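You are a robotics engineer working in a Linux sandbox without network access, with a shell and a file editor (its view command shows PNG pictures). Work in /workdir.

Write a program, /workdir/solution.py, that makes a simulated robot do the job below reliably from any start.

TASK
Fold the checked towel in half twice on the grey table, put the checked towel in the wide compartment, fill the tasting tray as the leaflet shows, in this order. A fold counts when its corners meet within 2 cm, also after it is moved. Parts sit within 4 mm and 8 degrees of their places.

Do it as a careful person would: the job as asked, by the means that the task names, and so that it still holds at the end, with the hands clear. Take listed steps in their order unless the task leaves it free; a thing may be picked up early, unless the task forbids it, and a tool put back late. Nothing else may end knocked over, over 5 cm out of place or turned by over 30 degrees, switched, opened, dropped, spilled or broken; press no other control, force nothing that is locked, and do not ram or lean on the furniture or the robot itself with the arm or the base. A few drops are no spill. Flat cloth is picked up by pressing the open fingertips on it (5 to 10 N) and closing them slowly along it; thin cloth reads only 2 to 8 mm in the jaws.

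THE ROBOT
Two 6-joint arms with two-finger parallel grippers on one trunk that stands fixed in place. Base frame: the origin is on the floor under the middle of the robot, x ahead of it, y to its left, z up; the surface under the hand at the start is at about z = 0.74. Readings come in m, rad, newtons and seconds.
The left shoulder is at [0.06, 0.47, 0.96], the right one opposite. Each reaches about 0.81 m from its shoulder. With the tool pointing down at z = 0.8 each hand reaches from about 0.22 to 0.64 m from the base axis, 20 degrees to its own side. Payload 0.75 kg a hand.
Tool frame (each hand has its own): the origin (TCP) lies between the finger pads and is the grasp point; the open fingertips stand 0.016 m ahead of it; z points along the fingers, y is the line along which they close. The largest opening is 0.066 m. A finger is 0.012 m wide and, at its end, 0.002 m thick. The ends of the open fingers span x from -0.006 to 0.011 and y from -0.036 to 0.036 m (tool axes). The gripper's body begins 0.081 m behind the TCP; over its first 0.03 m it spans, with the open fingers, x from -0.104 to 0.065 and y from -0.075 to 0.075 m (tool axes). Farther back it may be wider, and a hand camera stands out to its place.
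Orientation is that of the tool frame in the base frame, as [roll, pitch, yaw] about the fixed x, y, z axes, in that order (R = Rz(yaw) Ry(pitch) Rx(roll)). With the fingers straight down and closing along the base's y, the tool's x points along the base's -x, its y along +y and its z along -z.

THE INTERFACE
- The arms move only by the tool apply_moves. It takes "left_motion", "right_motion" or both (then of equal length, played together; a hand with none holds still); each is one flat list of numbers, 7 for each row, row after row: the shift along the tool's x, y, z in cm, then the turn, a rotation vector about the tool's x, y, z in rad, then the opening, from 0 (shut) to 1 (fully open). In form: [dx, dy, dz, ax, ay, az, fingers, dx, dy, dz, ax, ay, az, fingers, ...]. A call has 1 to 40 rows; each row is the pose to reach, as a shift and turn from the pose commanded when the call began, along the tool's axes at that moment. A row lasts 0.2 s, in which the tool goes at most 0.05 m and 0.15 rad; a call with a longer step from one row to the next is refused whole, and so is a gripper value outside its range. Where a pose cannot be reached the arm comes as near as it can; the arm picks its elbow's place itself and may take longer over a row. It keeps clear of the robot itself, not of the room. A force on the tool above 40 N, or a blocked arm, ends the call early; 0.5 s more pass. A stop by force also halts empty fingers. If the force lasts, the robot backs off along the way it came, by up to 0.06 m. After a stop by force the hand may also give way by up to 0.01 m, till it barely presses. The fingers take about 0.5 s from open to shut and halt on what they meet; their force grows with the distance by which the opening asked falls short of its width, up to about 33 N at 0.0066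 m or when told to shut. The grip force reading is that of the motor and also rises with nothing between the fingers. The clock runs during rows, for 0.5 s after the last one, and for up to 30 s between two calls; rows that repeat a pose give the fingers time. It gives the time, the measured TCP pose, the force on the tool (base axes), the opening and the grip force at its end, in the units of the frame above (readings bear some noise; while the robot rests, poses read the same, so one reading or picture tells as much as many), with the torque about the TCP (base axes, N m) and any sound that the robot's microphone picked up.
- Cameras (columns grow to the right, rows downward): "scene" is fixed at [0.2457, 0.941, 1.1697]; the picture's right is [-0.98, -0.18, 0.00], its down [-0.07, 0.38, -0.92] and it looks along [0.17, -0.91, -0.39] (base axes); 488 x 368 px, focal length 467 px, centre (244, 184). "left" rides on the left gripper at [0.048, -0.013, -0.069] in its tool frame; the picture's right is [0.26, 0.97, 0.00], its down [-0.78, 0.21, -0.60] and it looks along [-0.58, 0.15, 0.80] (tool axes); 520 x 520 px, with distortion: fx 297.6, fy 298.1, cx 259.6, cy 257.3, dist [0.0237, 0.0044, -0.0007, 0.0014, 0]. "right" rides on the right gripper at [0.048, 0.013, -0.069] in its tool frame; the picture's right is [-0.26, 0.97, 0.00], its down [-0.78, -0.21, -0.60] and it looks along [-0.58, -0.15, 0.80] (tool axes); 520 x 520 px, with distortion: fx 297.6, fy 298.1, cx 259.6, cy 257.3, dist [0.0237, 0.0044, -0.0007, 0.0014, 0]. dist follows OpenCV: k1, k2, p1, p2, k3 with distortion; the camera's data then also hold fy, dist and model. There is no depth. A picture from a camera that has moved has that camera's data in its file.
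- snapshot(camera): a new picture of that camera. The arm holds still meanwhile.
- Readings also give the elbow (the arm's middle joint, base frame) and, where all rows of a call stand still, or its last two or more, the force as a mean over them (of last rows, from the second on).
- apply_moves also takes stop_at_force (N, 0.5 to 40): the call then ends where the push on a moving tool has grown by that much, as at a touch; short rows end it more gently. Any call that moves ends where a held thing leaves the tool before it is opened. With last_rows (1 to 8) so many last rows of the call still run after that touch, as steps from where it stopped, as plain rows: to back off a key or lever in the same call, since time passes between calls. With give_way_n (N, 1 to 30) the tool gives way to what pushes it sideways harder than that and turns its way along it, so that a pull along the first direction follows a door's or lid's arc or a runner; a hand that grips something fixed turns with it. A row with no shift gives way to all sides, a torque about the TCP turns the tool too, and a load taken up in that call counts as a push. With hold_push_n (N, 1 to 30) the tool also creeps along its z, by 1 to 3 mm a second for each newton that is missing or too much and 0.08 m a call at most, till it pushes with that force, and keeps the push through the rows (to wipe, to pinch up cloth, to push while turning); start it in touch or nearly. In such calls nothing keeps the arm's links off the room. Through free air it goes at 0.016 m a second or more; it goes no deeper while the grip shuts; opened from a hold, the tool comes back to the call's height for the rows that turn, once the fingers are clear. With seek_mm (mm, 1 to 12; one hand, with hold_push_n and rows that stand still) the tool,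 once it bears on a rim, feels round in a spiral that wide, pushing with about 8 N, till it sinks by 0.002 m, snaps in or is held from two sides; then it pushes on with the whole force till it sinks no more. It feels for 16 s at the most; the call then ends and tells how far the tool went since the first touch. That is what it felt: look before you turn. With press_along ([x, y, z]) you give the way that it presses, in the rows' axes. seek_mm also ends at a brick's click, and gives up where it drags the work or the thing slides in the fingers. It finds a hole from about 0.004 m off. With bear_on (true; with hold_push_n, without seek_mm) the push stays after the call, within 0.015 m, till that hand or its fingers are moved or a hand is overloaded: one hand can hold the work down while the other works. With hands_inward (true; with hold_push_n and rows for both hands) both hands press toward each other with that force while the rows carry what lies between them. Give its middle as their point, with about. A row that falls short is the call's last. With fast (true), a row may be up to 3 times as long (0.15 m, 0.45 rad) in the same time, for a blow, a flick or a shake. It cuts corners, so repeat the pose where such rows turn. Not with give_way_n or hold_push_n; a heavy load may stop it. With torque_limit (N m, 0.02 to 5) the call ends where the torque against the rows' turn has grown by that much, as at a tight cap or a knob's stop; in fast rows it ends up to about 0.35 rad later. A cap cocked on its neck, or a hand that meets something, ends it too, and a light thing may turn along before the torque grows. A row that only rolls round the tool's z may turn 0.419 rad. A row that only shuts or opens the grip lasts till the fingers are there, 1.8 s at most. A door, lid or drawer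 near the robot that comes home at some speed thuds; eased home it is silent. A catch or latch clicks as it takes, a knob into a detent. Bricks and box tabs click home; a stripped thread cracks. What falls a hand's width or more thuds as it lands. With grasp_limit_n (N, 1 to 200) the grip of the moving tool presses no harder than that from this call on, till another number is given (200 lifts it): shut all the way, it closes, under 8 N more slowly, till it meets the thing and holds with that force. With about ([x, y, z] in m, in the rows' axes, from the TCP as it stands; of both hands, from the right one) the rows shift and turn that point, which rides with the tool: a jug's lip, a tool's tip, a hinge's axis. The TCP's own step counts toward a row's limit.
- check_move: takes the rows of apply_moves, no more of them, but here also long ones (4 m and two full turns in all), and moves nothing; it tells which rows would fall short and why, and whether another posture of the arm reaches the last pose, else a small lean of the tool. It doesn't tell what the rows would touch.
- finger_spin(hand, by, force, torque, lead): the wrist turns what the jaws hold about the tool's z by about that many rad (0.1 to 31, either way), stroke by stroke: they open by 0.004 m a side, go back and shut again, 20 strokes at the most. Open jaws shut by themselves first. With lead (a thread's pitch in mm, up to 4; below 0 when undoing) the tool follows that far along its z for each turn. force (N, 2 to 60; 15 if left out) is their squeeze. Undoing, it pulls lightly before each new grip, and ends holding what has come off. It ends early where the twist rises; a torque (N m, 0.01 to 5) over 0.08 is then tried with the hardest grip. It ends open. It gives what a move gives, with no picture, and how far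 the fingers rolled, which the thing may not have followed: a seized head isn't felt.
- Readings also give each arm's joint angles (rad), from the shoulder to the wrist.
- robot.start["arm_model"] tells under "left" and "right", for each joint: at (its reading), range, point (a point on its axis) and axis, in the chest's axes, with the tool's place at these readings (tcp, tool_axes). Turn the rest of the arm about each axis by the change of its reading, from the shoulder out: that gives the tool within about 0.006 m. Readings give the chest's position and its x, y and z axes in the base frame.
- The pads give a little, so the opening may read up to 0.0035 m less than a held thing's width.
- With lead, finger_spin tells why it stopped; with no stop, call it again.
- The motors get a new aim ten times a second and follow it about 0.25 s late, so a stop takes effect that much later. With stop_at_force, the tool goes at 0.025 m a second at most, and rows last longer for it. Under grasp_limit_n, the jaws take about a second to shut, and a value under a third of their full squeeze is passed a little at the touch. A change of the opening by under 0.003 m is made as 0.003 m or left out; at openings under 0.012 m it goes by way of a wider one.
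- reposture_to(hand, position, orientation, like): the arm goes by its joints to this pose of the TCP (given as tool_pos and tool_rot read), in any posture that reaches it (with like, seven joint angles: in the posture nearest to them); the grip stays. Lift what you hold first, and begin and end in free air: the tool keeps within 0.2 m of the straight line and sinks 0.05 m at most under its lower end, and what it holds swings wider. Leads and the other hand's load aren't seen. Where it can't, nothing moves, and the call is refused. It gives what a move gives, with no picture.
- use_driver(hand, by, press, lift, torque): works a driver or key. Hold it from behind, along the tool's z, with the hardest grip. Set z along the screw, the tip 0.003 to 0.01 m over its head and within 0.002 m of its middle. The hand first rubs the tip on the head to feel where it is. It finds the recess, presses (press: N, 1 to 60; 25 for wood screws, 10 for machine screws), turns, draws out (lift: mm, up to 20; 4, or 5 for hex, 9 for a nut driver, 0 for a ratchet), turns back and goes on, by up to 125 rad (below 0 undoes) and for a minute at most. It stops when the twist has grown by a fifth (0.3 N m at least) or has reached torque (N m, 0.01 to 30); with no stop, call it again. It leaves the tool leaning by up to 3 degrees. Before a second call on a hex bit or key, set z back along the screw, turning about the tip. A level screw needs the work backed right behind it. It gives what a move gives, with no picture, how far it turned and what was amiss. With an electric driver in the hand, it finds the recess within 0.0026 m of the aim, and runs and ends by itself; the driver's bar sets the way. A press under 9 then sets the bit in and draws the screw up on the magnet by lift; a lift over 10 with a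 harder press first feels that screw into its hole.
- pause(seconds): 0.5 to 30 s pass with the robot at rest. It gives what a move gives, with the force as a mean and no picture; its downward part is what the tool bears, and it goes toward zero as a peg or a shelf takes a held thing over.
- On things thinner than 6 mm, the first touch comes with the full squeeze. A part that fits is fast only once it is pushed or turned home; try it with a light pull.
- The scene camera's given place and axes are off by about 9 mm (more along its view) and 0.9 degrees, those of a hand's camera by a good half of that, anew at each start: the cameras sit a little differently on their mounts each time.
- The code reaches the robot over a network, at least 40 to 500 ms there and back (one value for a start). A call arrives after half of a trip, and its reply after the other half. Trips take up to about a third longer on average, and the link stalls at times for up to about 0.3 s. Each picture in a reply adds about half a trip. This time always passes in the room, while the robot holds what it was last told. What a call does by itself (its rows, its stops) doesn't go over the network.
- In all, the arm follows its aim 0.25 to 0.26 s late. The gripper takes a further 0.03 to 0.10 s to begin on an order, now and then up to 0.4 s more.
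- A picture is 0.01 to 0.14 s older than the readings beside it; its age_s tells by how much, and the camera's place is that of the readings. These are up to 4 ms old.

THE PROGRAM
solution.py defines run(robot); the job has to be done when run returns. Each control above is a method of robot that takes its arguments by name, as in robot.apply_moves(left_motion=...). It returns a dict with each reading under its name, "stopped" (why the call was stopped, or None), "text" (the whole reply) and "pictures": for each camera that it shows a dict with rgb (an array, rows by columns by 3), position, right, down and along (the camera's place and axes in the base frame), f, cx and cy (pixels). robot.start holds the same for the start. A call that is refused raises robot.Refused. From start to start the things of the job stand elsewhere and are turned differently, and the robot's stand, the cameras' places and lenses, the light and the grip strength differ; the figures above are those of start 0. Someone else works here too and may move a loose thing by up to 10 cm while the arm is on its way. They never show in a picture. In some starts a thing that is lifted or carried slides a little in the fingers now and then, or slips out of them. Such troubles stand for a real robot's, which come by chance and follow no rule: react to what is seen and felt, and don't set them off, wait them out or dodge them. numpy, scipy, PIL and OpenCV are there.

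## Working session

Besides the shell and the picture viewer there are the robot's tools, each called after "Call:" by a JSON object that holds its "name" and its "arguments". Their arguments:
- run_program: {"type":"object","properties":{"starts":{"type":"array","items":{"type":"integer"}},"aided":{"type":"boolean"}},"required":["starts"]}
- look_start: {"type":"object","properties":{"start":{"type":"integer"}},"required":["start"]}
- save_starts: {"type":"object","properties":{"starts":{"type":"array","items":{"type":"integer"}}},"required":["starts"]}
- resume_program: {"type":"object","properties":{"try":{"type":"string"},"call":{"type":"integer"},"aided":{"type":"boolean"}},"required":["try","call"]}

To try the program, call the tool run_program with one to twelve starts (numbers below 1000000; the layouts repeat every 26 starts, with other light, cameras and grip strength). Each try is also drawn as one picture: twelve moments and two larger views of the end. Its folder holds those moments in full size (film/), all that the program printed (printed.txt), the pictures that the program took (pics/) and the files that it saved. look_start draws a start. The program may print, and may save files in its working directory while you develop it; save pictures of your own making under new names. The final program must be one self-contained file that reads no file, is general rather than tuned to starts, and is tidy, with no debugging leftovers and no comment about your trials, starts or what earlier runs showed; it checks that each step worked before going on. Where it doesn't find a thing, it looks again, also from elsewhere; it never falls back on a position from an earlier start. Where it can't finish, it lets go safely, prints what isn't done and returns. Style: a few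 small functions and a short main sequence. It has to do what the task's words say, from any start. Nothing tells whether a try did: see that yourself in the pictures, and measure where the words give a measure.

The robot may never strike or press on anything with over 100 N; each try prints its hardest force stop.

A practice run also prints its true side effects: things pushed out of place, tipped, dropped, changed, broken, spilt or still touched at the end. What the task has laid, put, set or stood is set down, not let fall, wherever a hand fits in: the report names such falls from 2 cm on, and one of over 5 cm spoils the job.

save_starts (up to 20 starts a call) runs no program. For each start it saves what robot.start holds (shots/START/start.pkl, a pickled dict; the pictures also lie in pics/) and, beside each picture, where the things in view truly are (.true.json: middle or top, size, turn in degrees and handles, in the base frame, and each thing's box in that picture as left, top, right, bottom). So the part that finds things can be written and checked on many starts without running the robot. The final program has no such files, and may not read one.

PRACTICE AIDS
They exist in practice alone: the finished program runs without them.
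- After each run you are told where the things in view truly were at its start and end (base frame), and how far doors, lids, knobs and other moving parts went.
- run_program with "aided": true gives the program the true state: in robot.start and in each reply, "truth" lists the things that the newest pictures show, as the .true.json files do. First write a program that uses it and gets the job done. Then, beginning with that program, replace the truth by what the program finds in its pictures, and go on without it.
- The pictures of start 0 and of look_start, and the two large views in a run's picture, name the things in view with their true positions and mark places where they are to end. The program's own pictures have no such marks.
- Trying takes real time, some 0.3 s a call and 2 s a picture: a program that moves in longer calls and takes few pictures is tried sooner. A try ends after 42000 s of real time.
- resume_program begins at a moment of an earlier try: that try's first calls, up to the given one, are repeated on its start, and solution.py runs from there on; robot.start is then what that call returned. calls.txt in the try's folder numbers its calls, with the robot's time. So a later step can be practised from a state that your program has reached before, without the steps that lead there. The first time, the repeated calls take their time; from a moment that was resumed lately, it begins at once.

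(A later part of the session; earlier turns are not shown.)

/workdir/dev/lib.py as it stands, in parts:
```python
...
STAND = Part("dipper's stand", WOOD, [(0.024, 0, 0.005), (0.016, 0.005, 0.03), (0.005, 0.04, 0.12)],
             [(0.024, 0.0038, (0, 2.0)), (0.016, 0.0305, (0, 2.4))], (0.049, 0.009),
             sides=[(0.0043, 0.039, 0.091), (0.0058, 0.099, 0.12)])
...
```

Call:
{"name": "run_program", "arguments": {"starts": [3,9,10,20,14,19,5,18,6,16,0,12], "aided": true}}

```text
start 3: the program ran to its end; ended at 144 s after 69 calls; force stops 0; side effects: none; picture: runs/031_start3/film.png
truly, at the start (base frame, m): checked towel middle [0.488, 0.018, 0.741], its own corners [[0.335, -0.191, 0.741], [0.637, -0.185, 0.741], [0.634, 0.217, 0.741], [0.333, 0.212, 0.742]], 100% lying open; grey table top [0.635, -0.05, 0.74], turned -90.0 degrees; wide compartment top [0.46, -0.396, 0.748], turned -90.0 degrees; honey pot middle [0.486, 0.451, 0.77], turned 77.0 degrees; honey dipper middle [0.536, 0.269, 0.803], turned -107.0 degrees; pot lid middle [0.63, 0.417, 0.753], turned 37.0 degrees; pale honey jar middle [0.763, 0.255, 0.765], turned -23.0 degrees; amber honey jar middle [0.444, 0.35, 0.765], turned -157.0 degrees; dark honey jar middle [0.79, 0.327, 0.765], turned 4.0 degrees; dipper stand middle [0.536, 0.269, 0.755], turned -107.0 degrees; tasting tray middle [0.46, -0.355, 0.755], turned -90.0 degrees
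truly, at the end (base frame, m): checked towel middle [0.402, -0.064, 0.747], its own corners [[0.502, -0.095, 0.741], [0.478, 0.039, 0.741], [0.483, 0.029, 0.741], [0.473, 0.033, 0.741]], 29% lying open; grey table top [0.635, -0.05, 0.74], turned -90.0 degrees; wide compartment top [0.46, -0.396, 0.748], turned -90.0 degrees; honey pot middle [0.486, 0.451, 0.77], turned 77.0 degrees; honey dipper middle [0.536, 0.269, 0.803], turned -107.0 degrees; pot lid middle [0.63, 0.417, 0.753], turned 37.0 degrees; pale honey jar middle [0.763, 0.255, 0.765], turned -23.0 degrees; amber honey jar middle [0.444, 0.35, 0.765], turned -157.0 degrees; dark honey jar middle [0.79, 0.327, 0.765], turned 4.0 degrees; dipper stand middle [0.536, 0.269, 0.755], turned -107.0 degrees; tasting tray middle [0.46, -0.355, 0.755], turned -90.0 degrees
Stopped, as the folded towel is not where it was laid. Not in the tray: towel, pot, dipper, lid, pale jar, amber jar, dark jar.

start 9: the program ran to its end; ended at 549 s after 279 calls; force stops 0; side effects: none; picture: runs/031_start9/film.png
truly, at the start (base frame, m): checked towel middle [0.492, 0.026, 0.741], its own corners [[0.342, -0.185, 0.741], [0.644, -0.175, 0.741], [0.635, 0.227, 0.741], [0.334, 0.217, 0.742]], 100% lying open; grey table top [0.635, -0.05, 0.74], turned -90.0 degrees; wide compartment top [0.46, -0.396, 0.748], turned -90.0 degrees; honey pot middle [0.457, 0.305, 0.77], turned 117.0 degrees; honey dipper middle [0.745, 0.237, 0.803], turned -91.0 degrees; pot lid middle [0.557, 0.351, 0.753], turned 171.0 degrees; pale honey jar middle [0.63, 0.435, 0.765], turned 59.0 degrees; amber honey jar middle [0.382, 0.456, 0.765], turned -79.0 degrees; dark honey jar middle [0.334, 0.383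, 0.765], turned -154.0 degrees; tasting tray middle [0.46, -0.355, 0.755], turned -90.0 degrees; dipper stand middle [0.745, 0.237, 0.755], turned -91.0 degrees
truly, at the end (base frame, m): checked towel middle [0.448, -0.396, 0.755], its own corners [[0.366, -0.331, 0.759], [0.345, -0.325, 0.751], [0.349, -0.33, 0.75], [0.359, -0.328, 0.749]], 25% lying open; grey table top [0.635, -0.05, 0.74], turned -90.0 degrees; wide compartment top [0.46, -0.396, 0.748], turned -90.0 degrees; honey pot middle [0.565, -0.256, 0.778], turned -16.0 degrees; honey dipper middle [0.545, -0.254, 0.808], turned 107.0 degrees; amber honey jar middle [0.382, 0.456, 0.765], turned -79.0 degrees; dark honey jar middle [0.334, 0.383, 0.765], turned -154.0 degrees; tasting tray middle [0.46, -0.355, 0.755], turned -90.0 degrees; tray leaflet middle [0.782, -0.237, 0.873], turned -83.0 degrees
Stopped, as the dipper's stand is out of the left hand's reach. Not in the tray: dipper, lid, pale jar, amber jar, dark jar.

start 10: the program ran to its end; ended at 613 s after 384 calls; force stops 1, the hardest at 40 N; side effects: none; picture: runs/031_start10/film.png
truly, at the start (base frame, m): checked towel middle [0.452, 0.021, 0.741], its own corners [[0.284, -0.176, 0.741], [0.585, -0.193, 0.741], [0.613, 0.209, 0.741], [0.312, 0.226, 0.742]], 100% lying open; grey table top [0.585, -0.05, 0.74], turned -90.0 degrees; wide compartment top [0.41, -0.396, 0.748], turned -90.0 degrees; honey pot middle [0.518, 0.412, 0.77], turned 23.0 degrees; honey dipper middle [0.709, 0.218, 0.803], turned -79.0 degrees; pot lid middle [0.411, 0.337, 0.753], turned -27.0 degrees; pale honey jar middle [0.432, 0.421, 0.765], turned -64.0 degrees; amber honey jar middle [0.3, 0.295, 0.765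], turned 69.0 degrees; dark honey jar middle [0.354, 0.461, 0.765], turned -122.0 degrees; tasting tray middle [0.41, -0.355, 0.755], turned -90.0 degrees
truly, at the end (base frame, m): checked towel middle [0.396, -0.394, 0.756], its own corners [[0.312, -0.333, 0.754], [0.289, -0.321, 0.749], [0.317, -0.314, 0.75], [0.321, -0.313, 0.749]], 25% lying open; grey table top [0.585, -0.05, 0.74], turned -90.0 degrees; wide compartment top [0.41, -0.396, 0.748], turned -90.0 degrees; honey pot middle [0.517, -0.256, 0.778], turned -88.0 degrees; honey dipper middle [0.517, -0.256, 0.81], turned 138.0 degrees; pot lid middle [0.518, -0.257, 0.814], turned -114.0 degrees; pale honey jar middle [0.452, -0.256, 0.773], turned -169.0 degrees; amber honey jar middle [0.384, -0.256, 0.773], turned 10.0 degrees; dark honey jar middle [0.32, -0.256, 0.773], turned 141.0 degrees; tasting tray middle [0.41, -0.355, 0.755], turned -90.0 degrees; dipper stand middle [0.707, 0.219, 0.755], turned -80.0 degrees

start 20: the program ran to its end; ended at 541 s after 326 calls; force stops 0; side effects: none; picture: runs/031_start20/film.png
truly, at the start (base frame, m): checked towel middle [0.447, 0.02, 0.741], its own corners [[0.3, -0.193, 0.741], [0.601, -0.179, 0.741], [0.588, 0.223, 0.741], [0.287, 0.21, 0.742]], 100% lying open; grey table top [0.585, -0.05, 0.74], turned -90.0 degrees; wide compartment top [0.41, -0.396, 0.748], turned -90.0 degrees; honey pot middle [0.726, 0.386, 0.77], turned -169.0 degrees; honey dipper middle [0.573, 0.295, 0.803], turned -95.0 degrees; pot lid middle [0.527, 0.444, 0.753], turned 7.0 degrees; pale honey jar middle [0.353, 0.395, 0.765], turned -54.0 degrees; amber honey jar middle [0.528, 0.364, 0.765], turned 175.0 degrees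; dark honey jar middle [0.398, 0.282, 0.765], turned 155.0 degrees; tasting tray middle [0.41, -0.355, 0.755], turned -90.0 degrees; folded teal t-shirt middle [0.44, 1.047, 0.771], turned -89.0 degrees; folded teal t-shirt middle [0.431, 1.05, 0.75], turned -91.0 degrees
truly, at the end (base frame, m): checked towel middle [0.397, -0.403, 0.754], its own corners [[0.302, -0.338, 0.755], [0.294, -0.336, 0.753], [0.293, -0.339, 0.75], [0.302, -0.342, 0.749]], 26% lying open; grey table top [0.585, -0.05, 0.74], turned -90.0 degrees; wide compartment top [0.41, -0.396, 0.748], turned -90.0 degrees; honey pot middle [0.515, -0.255, 0.778], turned 87.0 degrees; honey dipper middle [0.514, -0.255, 0.81], turned 63.0 degrees; pot lid middle [0.515, -0.254, 0.814], turned -105.0 degrees; pale honey jar middle [0.45, -0.255, 0.773], turned -141.0 degrees; amber honey jar middle [0.385, -0.255, 0.773], turned 75.0 degrees; dark honey jar middle [0.32, -0.255, 0.773], turned 74.0 degrees; tasting tray middle [0.41, -0.355, 0.755], turned -90.0 degrees; dipper stand middle [0.574, 0.295, 0.755], turned -95.0 degrees

start 14: the program ran to its end; ended at 495 s after 279 calls; force stops 0; side effects: none; picture: runs/031_start14/film.png
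truly, at the start (base frame, m): checked towel middle [0.47, 0.031, 0.741], its own corners [[0.312, -0.174, 0.741], [0.613, -0.177, 0.741], [0.622, 0.226, 0.741], [0.32, 0.229, 0.742]], 100% lying open; grey table top [0.635, -0.05, 0.74], turned -90.0 degrees; wide compartment top [0.46, -0.396, 0.748], turned -90.0 degrees; honey pot middle [0.54, 0.411, 0.77], turned -63.0 degrees; honey dipper middle [0.665, 0.266, 0.803], turned -111.0 degrees; pot lid middle [0.509, 0.293, 0.753], turned -160.0 degrees; pale honey jar middle [0.422, 0.379, 0.765], turned 94.0 degrees; amber honey jar middle [0.396, 0.294, 0.765], turned 83.0 degrees; dark honey jar middle [0.737, 0.388, 0.765], turned -138.0 degrees; tasting tray middle [0.46, -0.355, 0.755], turned -90.0 degrees; folded teal t-shirt middle [0.49, 1.047, 0.771], turned -89.0 degrees; folded teal t-shirt middle [0.481, 1.05, 0.75], turned -91.0 degrees; tray leaflet middle [0.744, -0.178, 0.873], turned -88.0 degrees
truly, at the end (base frame, m): checked towel middle [0.448, -0.402, 0.754], its own corners [[0.36, -0.327, 0.754], [0.352, -0.322, 0.75], [0.351, -0.333, 0.75], [0.358, -0.335, 0.749]], 26% lying open; grey table top [0.635, -0.05, 0.74], turned -90.0 degrees; wide compartment top [0.46, -0.396, 0.748], turned -90.0 degrees; honey pot middle [0.565, -0.256, 0.778], turned -162.0 degrees; honey dipper middle [0.566, -0.236, 0.808], turned 64.0 degrees; pot lid middle [0.509, 0.293, 0.753], turned -160.0 degrees; pale honey jar middle [0.422, 0.379, 0.765], turned 94.0 degrees; amber honey jar middle [0.396, 0.294, 0.765], turned 83.0 degrees; dark honey jar middle [0.737, 0.388, 0.765], turned -138.0 degrees; tasting tray middle [0.46, -0.355, 0.755], turned -90.0 degrees; dipper stand middle [0.664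, 0.264, 0.755], turned -112.0 degrees; tray leaflet middle [0.744, -0.178, 0.873], turned -88.0 degrees
Stopped, as the dipper's stand is out of the left hand's reach. Not in the tray: dipper, lid, pale jar, amber jar, dark jar.

start 19: the program ran to its end; ended at 513 s after 326 calls; force stops 0; side effects: none; picture: runs/031_start19/film.png
truly, at the start (base frame, m): checked towel middle [0.503, 0.022, 0.741], its own corners [[0.34, -0.179, 0.741], [0.641, -0.189, 0.741], [0.659, 0.214, 0.741], [0.358, 0.223, 0.742]], 100% lying open; grey table top [0.685, -0.05, 0.74], turned -90.0 degrees; wide compartment top [0.51, -0.396, 0.748], turned -90.0 degrees; honey pot middle [0.368, 0.444, 0.77], turned -122.0 degrees; honey dipper middle [0.713, 0.193, 0.803], turned -105.0 degrees; pot lid middle [0.696, 0.387, 0.753], turned -136.0 degrees; pale honey jar middle [0.472, 0.427, 0.765], turned 177.0 degrees; amber honey jar middle [0.375, 0.267, 0.765], turned 135.0 degrees; dark honey jar middle [0.473, 0.288, 0.765], turned 29.0 degrees; dipper stand middle [0.713, 0.193, 0.755], turned -105.0 degrees
truly, at the end (base frame, m): checked towel middle [0.505, -0.381, 0.757], its own corners [[0.452, -0.314, 0.755], [0.413, -0.314, 0.754], [0.407, -0.303, 0.749], [0.413, -0.301, 0.749]], 25% lying open; grey table top [0.685, -0.05, 0.74], turned -90.0 degrees; wide compartment top [0.51, -0.396, 0.748], turned -90.0 degrees; honey pot middle [0.615, -0.256, 0.778], turned 133.0 degrees; honey dipper middle [0.614, -0.256, 0.81], turned 110.0 degrees; pot lid middle [0.614, -0.257, 0.814], turned 122.0 degrees; pale honey jar middle [0.552, -0.256, 0.773], turned 75.0 degrees; amber honey jar middle [0.487, -0.253, 0.773], turned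 62.0 degrees; dark honey jar middle [0.42, -0.255, 0.773], turned -54.0 degrees; tasting tray middle [0.51, -0.355, 0.755], turned -90.0 degrees; dipper stand middle [0.712, 0.192, 0.755], turned -105.0 degrees

start 5: the program ran to its end; ended at 512 s after 324 calls; force stops 1, the hardest at 41 N; side effects: none; picture: runs/031_start5/film.png
truly, at the start (base frame, m): checked towel middle [0.514, -0.023, 0.741], its own corners [[0.365, -0.235, 0.741], [0.666, -0.224, 0.741], [0.657, 0.178, 0.741], [0.356, 0.168, 0.742]], 100% lying open; grey table top [0.635, -0.1, 0.74], turned -90.0 degrees; wide compartment top [0.46, -0.446, 0.748], turned -90.0 degrees; honey pot middle [0.649, 0.358, 0.77], turned 107.0 degrees; honey dipper middle [0.721, 0.198, 0.803], turned -127.0 degrees; pot lid middle [0.458, 0.286, 0.753], turned 85.0 degrees; pale honey jar middle [0.402, 0.378, 0.765], turned -133.0 degrees; amber honey jar middle [0.536, 0.369, 0.765], turned -144.0 degrees; dark honey jar middle [0.325, 0.239, 0.765], turned 150.0 degrees; tasting tray middle [0.46, -0.405, 0.755], turned -90.0 degrees
truly, at the end (base frame, m): checked towel middle [0.452, -0.438, 0.753], its own corners [[0.361, -0.363, 0.754], [0.351, -0.365, 0.75], [0.351, -0.374, 0.749], [0.366, -0.369, 0.749]], 27% lying open; grey table top [0.635, -0.1, 0.74], turned -90.0 degrees; wide compartment top [0.46, -0.446, 0.748], turned -90.0 degrees; honey pot middle [0.566, -0.307, 0.778], turned 5.0 degrees; honey dipper middle [0.565, -0.306, 0.81], turned 91.0 degrees; pot lid middle [0.565, -0.308, 0.814], turned 4.0 degrees; pale honey jar middle [0.502, -0.306, 0.773], turned 133.0 degrees; amber honey jar middle [0.436, -0.307, 0.773], turned 120.0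 degrees; dark honey jar middle [0.37, -0.306, 0.773], turned 83.0 degrees; tasting tray middle [0.46, -0.405, 0.755], turned -90.0 degrees; dipper stand middle [0.721, 0.197, 0.755], turned -127.0 degrees; tray leaflet middle [0.802, -0.264, 0.873], turned -85.0 degrees

start 18: the program ran to its end; ended at 487 s after 289 calls; force stops 1, the hardest at 40 N; side effects: none; picture: runs/031_start18/film.png
truly, at the start (base frame, m): checked towel middle [0.445, 0.019, 0.741], its own corners [[0.281, -0.182, 0.741], [0.583, -0.192, 0.741], [0.602, 0.21, 0.741], [0.301, 0.221, 0.742]], 100% lying open; grey table top [0.585, -0.05, 0.74], turned -90.0 degrees; wide compartment top [0.41, -0.396, 0.748], turned -90.0 degrees; honey pot middle [0.296, 0.361, 0.77], turned -23.0 degrees; honey dipper middle [0.609, 0.303, 0.803], turned -108.0 degrees; pot lid middle [0.59, 0.459, 0.753], turned 155.0 degrees; pale honey jar middle [0.423, 0.276, 0.765], turned -40.0 degrees; amber honey jar middle [0.504, 0.294, 0.765], turned -130.0 degrees; dark honey jar middle [0.449, 0.38, 0.765], turned -4.0 degrees; dipper stand middle [0.609, 0.303, 0.755], turned -108.0 degrees; tasting tray middle [0.41, -0.355, 0.755], turned -90.0 degrees; tray leaflet middle [0.739, -0.115, 0.873], turned -84.0 degrees
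truly, at the end (base frame, m): checked towel middle [0.407, -0.388, 0.754], its own corners [[0.336, -0.324, 0.761], [0.305, -0.314, 0.749], [0.314, -0.316, 0.749], [0.323, -0.311, 0.749]], 25% lying open; grey table top [0.585, -0.05, 0.74], turned -90.0 degrees; wide compartment top [0.41, -0.396, 0.748], turned -90.0 degrees; honey pot middle [0.515, -0.257, 0.778], turned -113.0 degrees; honey dipper middle [0.515, -0.277, 0.808], turned 138.0 degrees; pale honey jar middle [0.423, 0.276, 0.766], turned -40.0 degrees; amber honey jar middle [0.504, 0.294, 0.765], turned -130.0 degrees; dark honey jar middle [0.449, 0.38, 0.765], turned -4.0 degrees; dipper stand middle [0.609, 0.303, 0.755], turned -109.0 degrees; tasting tray middle [0.41, -0.355, 0.755], turned -90.0 degrees; tray leaflet middle [0.739, -0.115, 0.873], turned -84.0 degrees
Stopped, as the fingers missed the dipper's stand. Not in the tray: dipper, lid, pale jar, amber jar, dark jar.

start 6: the program ran to its end; ended at 484 s after 322 calls; force stops 1, the hardest at 40 N; side effects: none; picture: runs/031_start6/film.png
truly, at the start (base frame, m): checked towel middle [0.556, 0.013, 0.741], its own corners [[0.4, -0.194, 0.741], [0.701, -0.193, 0.741], [0.706, 0.209, 0.741], [0.404, 0.209, 0.742]], 100% lying open; grey table top [0.685, -0.05, 0.74], turned -90.0 degrees; wide compartment top [0.51, -0.396, 0.748], turned -90.0 degrees; honey pot middle [0.712, 0.362, 0.77], turned -171.0 degrees; honey dipper middle [0.719, 0.259, 0.803], turned -101.0 degrees; pot lid middle [0.537, 0.307, 0.753], turned -68.0 degrees; pale honey jar middle [0.455, 0.451, 0.765], turned -21.0 degrees; amber honey jar middle [0.452, 0.299, 0.765], turned -83.0 degrees; dark honey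 jar middle [0.384, 0.385, 0.765], turned -101.0 degrees; tasting tray middle [0.51, -0.355, 0.755], turned -90.0 degrees
truly, at the end (base frame, m): checked towel middle [0.507, -0.397, 0.754], its own corners [[0.415, -0.324, 0.754], [0.416, -0.316, 0.751], [0.415, -0.319, 0.751], [0.42, -0.325, 0.749]], 26% lying open; grey table top [0.685, -0.05, 0.74], turned -90.0 degrees; wide compartment top [0.51, -0.396, 0.748], turned -90.0 degrees; honey pot middle [0.617, -0.256, 0.778], turned 90.0 degrees; honey dipper middle [0.617, -0.257, 0.81], turned 109.0 degrees; pot lid middle [0.618, -0.256, 0.814], turned -158.0 degrees; pale honey jar middle [0.552, -0.255, 0.773], turned -126.0 degrees; amber honey jar middle [0.487, -0.256, 0.773], turned -168.0 degrees; dark honey jar middle [0.419, -0.255, 0.773], turned 167.0 degrees; tasting tray middle [0.51, -0.355, 0.755], turned -90.0 degrees; dipper stand middle [0.719, 0.259, 0.755], turned -101.0 degrees

start 16: the program ran to its end; ended at 558 s after 335 calls; force stops 0; side effects: none; picture: runs/031_start16/film.png
truly, at the start (base frame, m): checked towel middle [0.42, 0.031, 0.741], its own corners [[0.262, -0.174, 0.741], [0.563, -0.177, 0.741], [0.572, 0.226, 0.741], [0.27, 0.229, 0.742]], 100% lying open; grey table top [0.585, -0.05, 0.74], turned -90.0 degrees; wide compartment top [0.41, -0.396, 0.748], turned -90.0 degrees; honey pot middle [0.335, 0.293, 0.77], turned -9.0 degrees; honey dipper middle [0.671, 0.173, 0.803], turned -52.0 degrees; pot lid middle [0.465, 0.32, 0.753], turned -61.0 degrees; pale honey jar middle [0.68, 0.457, 0.765], turned -27.0 degrees; amber honey jar middle [0.389, 0.493, 0.765], turned 122.0 degrees; dark honey jar middle [0.316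, 0.402, 0.765], turned 35.0 degrees; dipper stand middle [0.671, 0.173, 0.755], turned -52.0 degrees; tasting tray middle [0.41, -0.355, 0.755], turned -90.0 degrees
truly, at the end (base frame, m): checked towel middle [0.399, -0.401, 0.758], its own corners [[0.3, -0.345, 0.753], [0.298, -0.334, 0.751], [0.291, -0.345, 0.749], [0.312, -0.328, 0.749]], 24% lying open; grey table top [0.585, -0.05, 0.74], turned -90.0 degrees; wide compartment top [0.41, -0.396, 0.748], turned -90.0 degrees; honey pot middle [0.515, -0.256, 0.778], turned -93.0 degrees; honey dipper middle [0.515, -0.257, 0.81], turned 164.0 degrees; pot lid middle [0.516, -0.257, 0.814], turned -156.0 degrees; pale honey jar middle [0.45, -0.257, 0.773], turned -137.0 degrees; amber honey jar middle [0.385, -0.256, 0.773], turned 6.0 degrees; dark honey jar middle [0.319, -0.257, 0.773], turned -63.0 degrees; tasting tray middle [0.41, -0.355, 0.755], turned -90.0 degrees; dipper stand middle [0.671, 0.174, 0.755], turned -54.0 degrees; tray leaflet middle [0.746, -0.191, 0.873], turned -79.0 degrees

start 0: the program ran to its end; ended at 507 s after 327 calls; force stops 0; side effects: none; picture: runs/031_start0/film.png
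truly, at the start (base frame, m): checked towel middle [0.386, 0.019, 0.741], its own corners [[0.231, -0.188, 0.741], [0.532, -0.186, 0.741], [0.535, 0.216, 0.741], [0.233, 0.214, 0.742]], 100% lying open; grey table top [0.585, -0.05, 0.74], turned -90.0 degrees; wide compartment top [0.41, -0.396, 0.748], turned -90.0 degrees; honey pot middle [0.7, 0.238, 0.77], turned 88.0 degrees; honey dipper middle [0.509, 0.302, 0.803], turned -83.0 degrees; pot lid middle [0.434, 0.385, 0.753], turned 16.0 degrees; pale honey jar middle [0.325, 0.314, 0.765], turned 99.0 degrees; amber honey jar middle [0.415, 0.292, 0.765], turned 18.0 degrees; dark honey jar middle [0.494, 0.485, 0.765], turned 90.0 degrees; tasting tray middle [0.41, -0.355, 0.755], turned -90.0 degrees; dipper stand middle [0.509, 0.302, 0.755], turned -83.0 degrees
truly, at the end (base frame, m): checked towel middle [0.398, -0.398, 0.755], its own corners [[0.307, -0.327, 0.754], [0.305, -0.317, 0.752], [0.302, -0.322, 0.75], [0.309, -0.325, 0.749]], 26% lying open; grey table top [0.585, -0.05, 0.74], turned -90.0 degrees; wide compartment top [0.41, -0.396, 0.748], turned -90.0 degrees; honey pot middle [0.516, -0.254, 0.778], turned -8.0 degrees; honey dipper middle [0.515, -0.254, 0.81], turned -166.0 degrees; pot lid middle [0.516, -0.254, 0.814], turned -89.0 degrees; pale honey jar middle [0.452, -0.255, 0.773], turned 14.0 degrees; amber honey jar middle [0.384, -0.256, 0.773], turned -71.0 degrees; dark honey jar middle [0.318, -0.256, 0.773], turned -18.0 degrees; tasting tray middle [0.41, -0.355, 0.755], turned -90.0 degrees; dipper stand middle [0.508, 0.302, 0.755], turned -83.0 degrees; tray leaflet middle [0.773, -0.062, 0.873], turned -103.0 degrees

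start 12: the program ran to its end; ended at 534 s after 373 calls; force stops 0; side effects: none; picture: runs/031_start12/film.png
truly, at the start (base frame, m): checked towel middle [0.43, 0.017, 0.741], its own corners [[0.268, -0.185, 0.741], [0.569, -0.193, 0.741], [0.585, 0.209, 0.741], [0.284, 0.217, 0.742]], 100% lying open; grey table top [0.585, -0.05, 0.74], turned -90.0 degrees; wide compartment top [0.41, -0.396, 0.748], turned -90.0 degrees; honey pot middle [0.705, 0.286, 0.77], turned -153.0 degrees; honey dipper middle [0.655, 0.168, 0.803], turned -121.0 degrees; pot lid middle [0.473, 0.356, 0.753], turned 59.0 degrees; pale honey jar middle [0.351, 0.438, 0.765], turned 7.0 degrees; amber honey jar middle [0.562, 0.395, 0.765], turned -128.0 degrees; dark honey jar middle [0.337, 0.318, 0.765], turned -52.0 degrees; tasting tray middle [0.41, -0.355, 0.755], turned -90.0 degrees; dipper stand middle [0.655, 0.168, 0.755], turned -121.0 degrees
truly, at the end (base frame, m): checked towel middle [0.403, -0.398, 0.756], its own corners [[0.307, -0.334, 0.755], [0.311, -0.324, 0.752], [0.305, -0.325, 0.749], [0.315, -0.322, 0.749]], 24% lying open; grey table top [0.585, -0.05, 0.74], turned -90.0 degrees; wide compartment top [0.41, -0.396, 0.748], turned -90.0 degrees; honey pot middle [0.516, -0.256, 0.778], turned 109.0 degrees; honey dipper middle [0.515, -0.256, 0.81], turned 104.0 degrees; pot lid middle [0.516, -0.257, 0.814], turned -40.0 degrees; pale honey jar middle [0.451, -0.254, 0.773], turned -86.0 degrees; amber honey jar middle [0.386, -0.255, 0.773], turned 127.0 degrees; dark honey jar middle [0.32, -0.256, 0.773], turned 169.0 degrees; tasting tray middle [0.41, -0.355, 0.755], turned -90.0 degrees; dipper stand middle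 [0.653, 0.171, 0.755], turned -121.0 degrees; tray leaflet middle [0.756, -0.189, 0.873], turned -91.0 degrees
```

```bash
cd /workdir; ls -d runs/031* | head -3; for d in runs/031_start*; do echo == $d; grep -E "^[0-9]+ \{|AGAIN|FAIL|Trace|Error" $d/out.txt | cut -c1-160; done
```

```text
runs/031_start0
runs/031_start10
runs/031_start12
== runs/031_start0
0 {'inject': 1, 'comb': 0}
   AGAIN 36 the fingers missed a layer of the towel
FAIL the dark jar is not where it was seen 279 433.8 ([555.0, 458.0, 766.0], 0)
== runs/031_start10
10 {'inject': 2, 'comb': 0, 'lidbias': (0.003, 0, 0)}
   AGAIN 39 the fingers missed a layer of the towel
   AGAIN 57 the fingers missed a layer of the towel
FAIL stopped in row 7 (right hand): the held thing left the tool; the commanded pose is now the measured one 151 267.4 ([415.0, -68.0, 770.0], 0)
== runs/031_start12
12 {'inject': 1, 'comb': 1}
   AGAIN 36 the fingers missed a layer of the towel
FAIL the dipper does not go home 181 277.7 ([515.0, -257.0, 819.0], 5)
FAIL the lid is not where it was seen 215 320.8 ([441.0, -65.0, 753.0], 0)
FAIL stopped in row 5 (left hand): the held thing left the tool; the commanded pose is now the measured one 325 470.3 ([351.0, 274.0, 766.0], 0)
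== runs/031_start14
14 {'inject': 2, 'comb': 0, 'knock': 90}
   AGAIN 36 the fingers missed a layer of the towel
FAIL stopped in row 5 (left hand): the held thing left the tool; the commanded pose is now the measured one 118 215.0 ([529.0, 417.0, 770.0], 0)
FAIL knocked 201 361.0 ([566.0, -236.0, 808.0], 25)
FAIL the dipper does not sit in its place 205 363.7 ([566.0, -236.0, 808.0], 25)
FAIL the dipper's stand is out of the left hand's reach 219 388.7 ([566.0, -236.0, 808.0], 25)
FAIL the dipper's stand is out of the left hand's reach 229 406.2 ([566.0, -236.0, 808.0], 25)
FAIL the dipper's stand is out of the left hand's reach 239 423.8 ([566.0, -236.0, 808.0], 25)
FAIL the dipper's stand is out of the left hand's reach 249 441.4 ([566.0, -236.0, 808.0], 25)
FAIL the dipper's stand is out of the left hand's reach 259 459.0 ([566.0, -236.0, 808.0], 25)
FAIL the dipper's stand is out of the left hand's reach 269 476.6 ([566.0, -236.0, 808.0], 25)
FAIL the dipper's stand is out of the left hand's reach 279 494.1 ([566.0, -236.0, 808.0], 25)
== runs/031_start16
16 {'inject': 1, 'comb': 1}
   AGAIN 37 the fingers missed a layer of the towel
FAIL the pale jar is not where it was seen 221 373.9 ([719.0, 418.0, 766.0], 0)
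== runs/031_start18
18 {'inject': 2, 'comb': 1, 'knock': -90}
   AGAIN 36 the fingers missed a layer of the towel
FAIL knocked 187 321.1 ([515.0, -277.0, 808.0], 24)
FAIL the dipper does not sit in its place 191 323.6 ([515.0, -277.0, 808.0], 24)
FAIL the fingers missed the dipper 198 334.3 ([515.0, -277.0, 808.0], 24)
FAIL the dipper's stand is out of the left hand's reach 214 362.4 ([515.0, -277.0, 808.0], 24)
FAIL the dipper's stand is out of the left hand's reach 224 378.8 ([515.0, -277.0, 808.0], 24)
FAIL the dipper's stand is out of the left hand's reach 234 395.1 ([515.0, -277.0, 808.0], 24)
FAIL the dipper's stand is out of the left hand's reach 244 412.5 ([515.0, -277.0, 808.0], 24)
FAIL the dipper's stand is out of the left hand's reach 254 429.0 ([515.0, -277.0, 808.0], 24)
FAIL the dipper's stand is out of the left hand's reach 264 445.5 ([515.0, -277.0, 808.0], 24)
FAIL the fingers missed the dipper's stand 287 483.6 ([515.0, -277.0, 808.0], 24)
== runs/031_start19
19 {'inject': 2, 'comb': 1, 'lidbias': (-0.003, 0, 0)}
   AGAIN 38 the fingers missed a layer of the towel
== runs/031_start20
20 {'inject': 2, 'comb': 1, 'lidbias': (0, 0.003, 0)}
   AGAIN 38 the fingers missed a layer of the towel
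== runs/031_start3
3 {'inject': 2, 'comb': 0, 'knock': 0}
   AGAIN 37 the fingers missed a layer of the towel
== runs/031_start5
5 {'inject': 2, 'comb': 0, 'lidbias': (0, -0.003, 0)}
   AGAIN 38 the fingers missed a layer of the towel
== runs/031_start6
6 {'inject': 1, 'comb': 0}
   AGAIN 42 the fingers missed a layer of the towel
== runs/031_start9
9 {'inject': 2, 'comb': 1, 'knock': 180}
   AGAIN 37 the fingers missed a layer of the towel
FAIL the fingers missed the pot 139 277.7 ([371.0, 13.0, 772.0], 2)
FAIL knocked 207 412.6 ([545.0, -254.0, 808.0], 26)
FAIL the dipper does not sit in its place 211 416.0 ([545.0, -254.0, 808.0], 26)
FAIL the dipper is not where it was seen 214 421.4 ([545.0, -254.0, 808.0], 26)
FAIL the dipper is not where it was seen 223 436.8 ([545.0, -254.0, 808.0], 26)
FAIL the dipper's stand is out of the left hand's reach 239 468.3 ([545.0, -254.0, 808.0], 26)
FAIL the dipper's stand is out of the left hand's reach 249 487.9 ([545.0, -254.0, 808.0], 26)
FAIL the dipper's stand is out of the left hand's reach 259 507.5 ([545.0, -254.0, 808.0], 26)
FAIL the dipper's stand is out of the left hand's reach 269 527.1 ([545.0, -254.0, 808.0], 26)
FAIL the dipper's stand is out of the left hand's reach 279 548.2 ([545.0, -254.0, 808.0], 26)
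```

```bash
cd /workdir
cd dev; cat ft.py | head -40; python3 ft.py 031; for s in 3 9 10 20 14 19 5 18 6 16 0 12; do echo == $s; grep -E "^(fold1|probe|laid|combed|shed|fold2|twisted|end)" ../runs/031_start$s/out.txt | sed -E 's/ top.*gaps//' | cut -c1-140; done
```

```text
"""flip table: ft.py RUN..."""
import sys,glob,pickle,re,numpy as np, lib
from lib import *
class R:
    def __init__(s,st): s.start=st
def rows(run):
  for d in sorted(glob.glob(f'../runs/{run}_start*'),key=lambda d:int(d.split('start')[1])):
    try: log=pickle.load(open(d+'/log.pkl','rb'))
    except Exception: continue
    arms=both_arms(R(log[0][1])); right=arms[1]; K={}; st=0; out={}; lastr=None
    for e in log[1:]:
        if e[0]=='keep':
            K.setdefault(e[1],e[2])
            if e[1]=='calib': right.offsets,right.remount=e[2]['right']
            if e[1]=='top' and 'top' not in out: out['top']=right.tip.copy(); out['wt']=right.width
            continue
        if 'right_tool_pos' in e[2]: right.read(e[2])
        if 'fold1' in K and 'top' not in K and e[0]=='apply_moves':
            if e[1].get('hold_push_n'): out['press']=(right.tool.copy(),right.width); st=1; out['n']=out.get('n',0)+1
            elif st==1: out['pinch']=(right.tip.copy(),right.width); st=2
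    if 'press' not in out or not np.ndim(K.get('fold1',0)): continue
    g=K['gauge']; c=flat(K['fold1'])+g; T,w=out['press']
    f=place(T,[TIP+[0,w/2,0],TIP-[0,w/2,0]]); inner,outer=sorted(f,key=lambda p:-p[1])
    txt=open(d+'/out.txt').read(); h=re.search(r'hang \d+ \[(\S+), (\S+)\] (\S+) (\S+)',txt)
    way=[e[2][2] for e in log if e[0]=='keep' and e[1]=='see'][0]
    i=lambda k:(flat(inner)-c[k])/way
    s='%s %2s n%d ov1 %4.1f ov0 %4.1f in1 %5.1f in0 %5.1f zi %3.1f zo %4.1f w %.1f dx %4.1f dy %4.1f'%(run,d.split('start')[1],out['n'],1e3*i(1).imag,1e3*i(0).imag,-1e3*i(1).real,-1e3*i(0).real,1e3*(inner[2]-TABLE),1e3*(outer[2]-TABLE),1e3*out['pinch'][1],1e3*(out['pinch'][0][0]-inner[0]),1e3*(out['pinch'][0][1]-inner[1]))
    if 'top' in out:
        t=K['top']-out['top']+at_height(g,0); s+=' wt %.1f c0 %s c1 %s'%(1e3*out['wt'],(1e3*t[0]).astype(int).tolist(),(1e3*t[1]).astype(int).tolist())
    if h: s+=' v %.0f q %.2f'%(float(h[2]),float(h[4]))
    r=K.get('shed',K.get('fold2'))
    if r is not None:
        gp=max(np.linalg.norm(r[a]-r[b]) for a in range(4) for b in range(4)); r=flat(r)
        s+=' => [%.0f] c0 %d,%d c1 %d,%d'%(1e3*gp,*(1e3*np.array([r[0]-r[2],r[1]-r[2]]).view(float)))
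    print(s.replace(', ',','))
for run in sys.argv[1:]: rows(run)
031  0 n4 ov1 85.8 ov0 93.2 in1  86.9 in0  77.2 zi 4.9 zo  2.0 w 6.2 dx  4.7 dy -10.8 wt 4.1 c0 [55,-38,-13] c1 [68,-37,-12] v 32 q 1.62 => [13] c0 -1,-10 c1 9,-5
031  3 n4 ov1 90.4 ov0 95.7 in1  84.6 in0  78.9 zi 4.1 zo  1.2 w 10.6 dx  7.2 dy -7.3 wt 10.6 c0 [49,-64,-143] c1 [30,-55,4] v 62 q 0.62
031  5 n4 ov1 89.6 ov0 97.0 in1  85.2 in0  74.4 zi 5.1 zo  2.3 w 26.6 dx  2.1 dy -29.5 wt 4.3 c0 [68,-5,-21] c1 [67,-25,-16] v 29 q 1.69 => [58] c0 0,-57 c1 6,0
031  6 n4 ov1 68.8 ov0 74.0 in1  92.1 in0  86.3 zi 4.5 zo  1.5 w 6.4 dx  8.3 dy -12.7 wt 5.0 c0 [48,-44,-11] c1 [57,-44,-9] v 32 q 0.90 => [16] c0 0,-1 c1 9,-4
031  9 n5 ov1 87.4 ov0 93.6 in1  88.0 in0  82.2 zi 5.2 zo  2.4 w 3.7 dx  5.0 dy -5.1 wt 3.4 c0 [15,-52,-9] c1 [24,-57,0] v 29 q 0.76 => [53] c0 -21,-31 c1 8,-1
031 10 n7 ov1 101.6 ov0 107.9 in1  87.8 in0  80.0 zi 3.0 zo  0.7 w 3.9 dx  4.5 dy  0.1 wt 3.3 c0 [42,-26,19] c1 [61,-23,-11] v 71 q 0.29 => [40] c0 -12,-12 c1 -3,26
031 12 n5 ov1 88.9 ov0 99.1 in1 100.4 in0  93.7 zi 3.3 zo  0.7 w 4.6 dx  4.3 dy  0.8 wt 4.6 c0 [44,-48,-16] c1 [58,-45,-8] v 32 q 1.75 => [14] c0 2,-10 c1 9,-11
031 14 n4 ov1 83.1 ov0 88.4 in1  90.6 in0  82.8 zi 3.9 zo  1.3 w 6.1 dx  5.8 dy -9.8 wt 4.0 c0 [49,-45,8] c1 [52,-45,11] v 45 q 1.61 => [22] c0 8,-10 c1 15,-2
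031 16 n5 ov1 83.5 ov0 89.9 in1 102.6 in0  92.8 zi 4.4 zo  1.6 w 6.3 dx  2.0 dy -3.7 wt 4.8 c0 [56,-35,-3] c1 [62,-37,-5] v 34 q 1.19 => [17] c0 2,-15 c1 12,-9
031 18 n5 ov1 97.3 ov0 103.6 in1  88.3 in0  79.5 zi 4.6 zo  1.8 w 6.5 dx  4.1 dy -6.0 wt 3.6 c0 [61,-22,-6] c1 [67,-39,-6] v 25 q 1.27 => [52] c0 -11,-42 c1 5,5
031 19 n5 ov1 90.9 ov0 97.2 in1  89.6 in0  82.8 zi 4.0 zo  0.9 w 4.8 dx  8.8 dy -3.0 wt 3.8 c0 [50,-42,-7] c1 [46,-46,10] v 27 q 1.00 => [67] c0 -7,-67 c1 3,-11
031 20 n5 ov1 96.4 ov0 102.8 in1  79.5 in0  68.7 zi 4.4 zo  1.7 w 4.2 dx  3.3 dy -0.6 wt 4.2 c0 [50,-32,-12] c1 [60,-34,-14] v 30 q 1.61 => [15] c0 -1,-9 c1 8,-4
== 3
fold1 61.2 n 29 | [[463, -176, 741], [469, -171, 744], [470, 232, 743], [463, 226, 741]]
probe 92.5 n 41 | [[450, -164, 741], [464, -168, 743], [470, 230, 743], [463, 226, 741]]
laid 103.4 n 47 | [[453, -130, 741], [468, -128, 744], [472, 275, 743], [464, 271, 741]]
== 9
fold1 62.2 n 29 | [[466, -175, 741], [472, -169, 743], [475, 233, 743], [469, 227, 741]]
probe 91.8 n 41 | [[453, -174, 741], [463, -173, 742], [476, 227, 743], [469, 223, 741]]
laid 103.6 n 47 | [[453, -132, 741], [463, -130, 743], [478, 271, 743], [472, 267, 741]]
combed 114.4 n 54 | [[453, -132, 741], [463, -130, 743], [478, 271, 743], [472, 267, 741]]
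fold2 160.4 n 78 | [[443, -22, 775], [473, 7, 742], [464, 9, 742], [458, 6, 741]]
twisted 182.1 n 89 | [[394, 23, 774], [370, 55, 742], [368, 45, 742], [370, 39, 741]]
end 216.7 n 108 | [[366, -331, 759], [345, -325, 751], [349, -330, 750], [359, -328, 749]]
== 10
fold1 53.7 n 30 | [[418, -173, 741], [426, -167, 743], [424, 235, 743], [419, 229, 741]]
probe 77.5 n 43 | [[413, -189, 741], [426, -191, 742], [424, 207, 743], [419, 202, 741]]
laid 87.5 n 49 | [[408, -150, 741], [422, -149, 743], [425, 254, 743], [419, 249, 741]]
probe 109.0 n 61 | [[392, -154, 741], [406, -152, 744], [424, 243, 743], [418, 239, 741]]
laid 119.1 n 67 | [[406, -118, 741], [419, -111, 743], [417, 287, 743], [412, 283, 741]]
fold2 156.1 n 90 | [[431, -21, 751], [440, 17, 741], [443, -9, 742], [437, -12, 741]]
twisted 174.4 n 101 | [[310, 15, 749], [273, 22, 741], [300, 27, 743], [303, 21, 741]]
end 212.3 n 120 | [[312, -333, 754], [289, -321, 749], [317, -314, 750], [321, -313, 749]]
== 20
fold1 58.8 n 30 | [[412, -176, 741], [423, -170, 741], [431, 233, 742], [423, 226, 741]]
probe 80.2 n 42 | [[410, -172, 741], [421, -167, 741], [431, 233, 742], [424, 226, 741]]
laid 90.4 n 48 | [[412, -129, 741], [424, -123, 741], [429, 267, 744], [423, 261, 742]]
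combed 99.6 n 55 | [[412, -129, 741], [424, -123, 741], [429, 267, 744], [423, 261, 742]]
fold2 138.1 n 78 | [[420, 3, 750], [429, 9, 745], [421, 13, 742], [415, 7, 741]]
twisted 157.1 n 89 | [[309, 16, 748], [305, 26, 745], [301, 19, 742], [307, 12, 741]]
end 190.9 n 108 | [[302, -338, 755], [294, -336, 753], [293, -339, 750], [302, -342, 749]]
== 14
fold1 58.5 n 28 | [[468, -174, 741], [476, -169, 743], [478, 234, 743], [472, 229, 741]]
probe 80.2 n 40 | [[461, -175, 741], [466, -173, 743], [479, 225, 743], [472, 223, 741]]
laid 90.9 n 46 | [[460, -134, 741], [465, -132, 743], [477, 270, 742], [470, 267, 741]]
fold2 131.7 n 70 | [[484, -2, 747], [491, 6, 741], [476, 8, 742], [469, 7, 741]]
twisted 151.4 n 81 | [[353, 21, 745], [345, 28, 741], [345, 13, 742], [346, 6, 741]]
end 182.1 n 100 | [[360, -327, 754], [352, -322, 750], [351, -333, 750], [358, -335, 749]]
== 19
fold1 54.7 n 30 | [[515, -175, 741], [522, -169, 743], [518, 234, 743], [519, 226, 741]]
probe 75.0 n 42 | [[514, -162, 741], [518, -162, 743], [518, 234, 743], [519, 226, 741]]
laid 84.6 n 48 | [[509, -130, 741], [515, -125, 743], [510, 272, 742], [510, 267, 741]]
combed 96.8 n 55 | [[509, -130, 741], [515, -125, 743], [510, 272, 742], [510, 267, 741]]
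fold2 132.8 n 78 | [[499, -45, 746], [509, 11, 744], [506, 22, 743], [506, 16, 741]]
twisted 150.5 n 89 | [[449, 29, 746], [408, 36, 744], [399, 35, 743], [405, 34, 741]]
end 178.9 n 109 | [[452, -314, 755], [413, -314, 754], [407, -304, 749], [413, -301, 749]]
== 5
fold1 54.9 n 30 | [[466, -213, 741], [477, -206, 743], [475, 196, 742], [468, 189, 741]]
probe 75.6 n 42 | [[465, -209, 741], [476, -204, 743], [475, 196, 742], [468, 189, 741]]
laid 85.4 n 48 | [[463, -168, 741], [475, -162, 743], [468, 240, 742], [461, 233, 741]]
fold2 128.2 n 74 | [[462, -66, 752], [469, -9, 743], [462, -9, 742], [455, -14, 741]]
twisted 146.1 n 85 | [[395, -1, 749], [357, 9, 743], [357, 3, 742], [360, -5, 741]]
end 174.9 n 104 | [[361, -363, 754], [351, -365, 750], [351, -374, 749], [365, -369, 749]]
== 18
fold1 56.7 n 28 | [[414, -177, 741], [423, -171, 744], [424, 232, 742], [420, 225, 741]]
probe 77.7 n 40 | [[411, -171, 741], [423, -166, 743], [424, 231, 742], [420, 225, 741]]
laid 88.0 n 46 | [[409, -129, 741], [420, -124, 744], [419, 254, 742], [416, 255, 741]]
combed 98.5 n 53 | [[409, -129, 741], [420, -124, 744], [419, 254, 742], [416, 255, 741]]
fold2 136.4 n 77 | [[403, -33, 756], [420, 14, 743], [415, 9, 742], [410, 6, 741]]
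twisted 155.0 n 88 | [[351, 28, 756], [305, 43, 743], [311, 38, 742], [314, 33, 741]]
end 185.2 n 107 | [[336, -324, 761], [305, -314, 749], [314, -316, 749], [323, -311, 749]]
== 6
fold1 57.4 n 33 | [[520, -172, 741], [526, -167, 743], [523, 236, 743], [515, 231, 741]]
probe 82.1 n 46 | [[519, -192, 741], [528, -187, 743], [522, 213, 743], [515, 209, 741]]
laid 91.2 n 52 | [[510, -152, 741], [518, -147, 743], [522, 255, 743], [515, 251, 741]]
fold2 125.5 n 75 | [[526, 25, 746], [535, 23, 743], [526, 27, 742], [519, 23, 741]]
twisted 142.3 n 86 | [[407, 26, 746], [410, 34, 743], [407, 26, 742], [410, 19, 741]]
end 169.3 n 106 | [[415, -324, 754], [416, -316, 751], [414, -319, 751], [420, -325, 749]]
== 16
fold1 54.9 n 29 | [[416, -175, 741], [426, -169, 741], [417, 234, 742], [414, 228, 741]]
probe 77.0 n 41 | [[411, -171, 741], [422, -174, 741], [419, 223, 742], [415, 218, 741]]
laid 87.4 n 47 | [[406, -137, 741], [418, -135, 741], [421, 266, 742], [417, 260, 741]]
combed 97.9 n 54 | [[394, -138, 741], [405, -135, 741], [422, 263, 742], [418, 257, 741]]
fold2 136.7 n 77 | [[411, -4, 747], [421, 1, 744], [409, 11, 742], [405, 5, 741]]
twisted 155.7 n 88 | [[300, 20, 747], [295, 30, 744], [287, 18, 742], [292, 15, 741]]
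end 185.8 n 107 | [[300, -345, 753], [298, -334, 751], [291, -345, 749], [312, -328, 749]]
== 0
fold1 54.2 n 28 | [[411, -175, 741], [421, -168, 741], [411, 234, 742], [406, 228, 741]]
probe 78.3 n 40 | [[405, -176, 741], [405, -171, 743], [411, 226, 742], [406, 219, 741]]
laid 87.8 n 46 | [[413, -134, 741], [418, -128, 742], [411, 270, 742], [407, 266, 741]]
fold2 122.6 n 69 | [[419, -5, 746], [429, 0, 744], [420, 5, 742], [416, -1, 741]]
twisted 140.0 n 80 | [[297, 16, 746], [292, 26, 744], [289, 19, 742], [294, 14, 741]]
end 167.5 n 99 | [[307, -327, 754], [305, -317, 752], [302, -323, 750], [309, -325, 749]]
== 12
fold1 48.7 n 28 | [[412, -178, 741], [419, -168, 744], [416, 231, 742], [417, 222, 741]]
probe 72.1 n 40 | [[407, -181, 741], [416, -174, 744], [415, 225, 742], [416, 216, 741]]
laid 81.2 n 46 | [[404, -140, 741], [413, -132, 744], [418, 269, 742], [418, 260, 741]]
combed 90.2 n 53 | [[394, -139, 741], [402, -131, 744], [418, 269, 742], [419, 260, 741]]
fold2 124.0 n 76 | [[409, 9, 746], [416, 8, 743], [407, 19, 743], [407, 11, 741]]
twisted 140.7 n 87 | [[304, 16, 747], [306, 24, 743], [295, 15, 743], [304, 15, 741]]
end 169.2 n 109 | [[307, -335, 755], [311, -324, 752], [305, -325, 749], [315, -322, 749]]
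```

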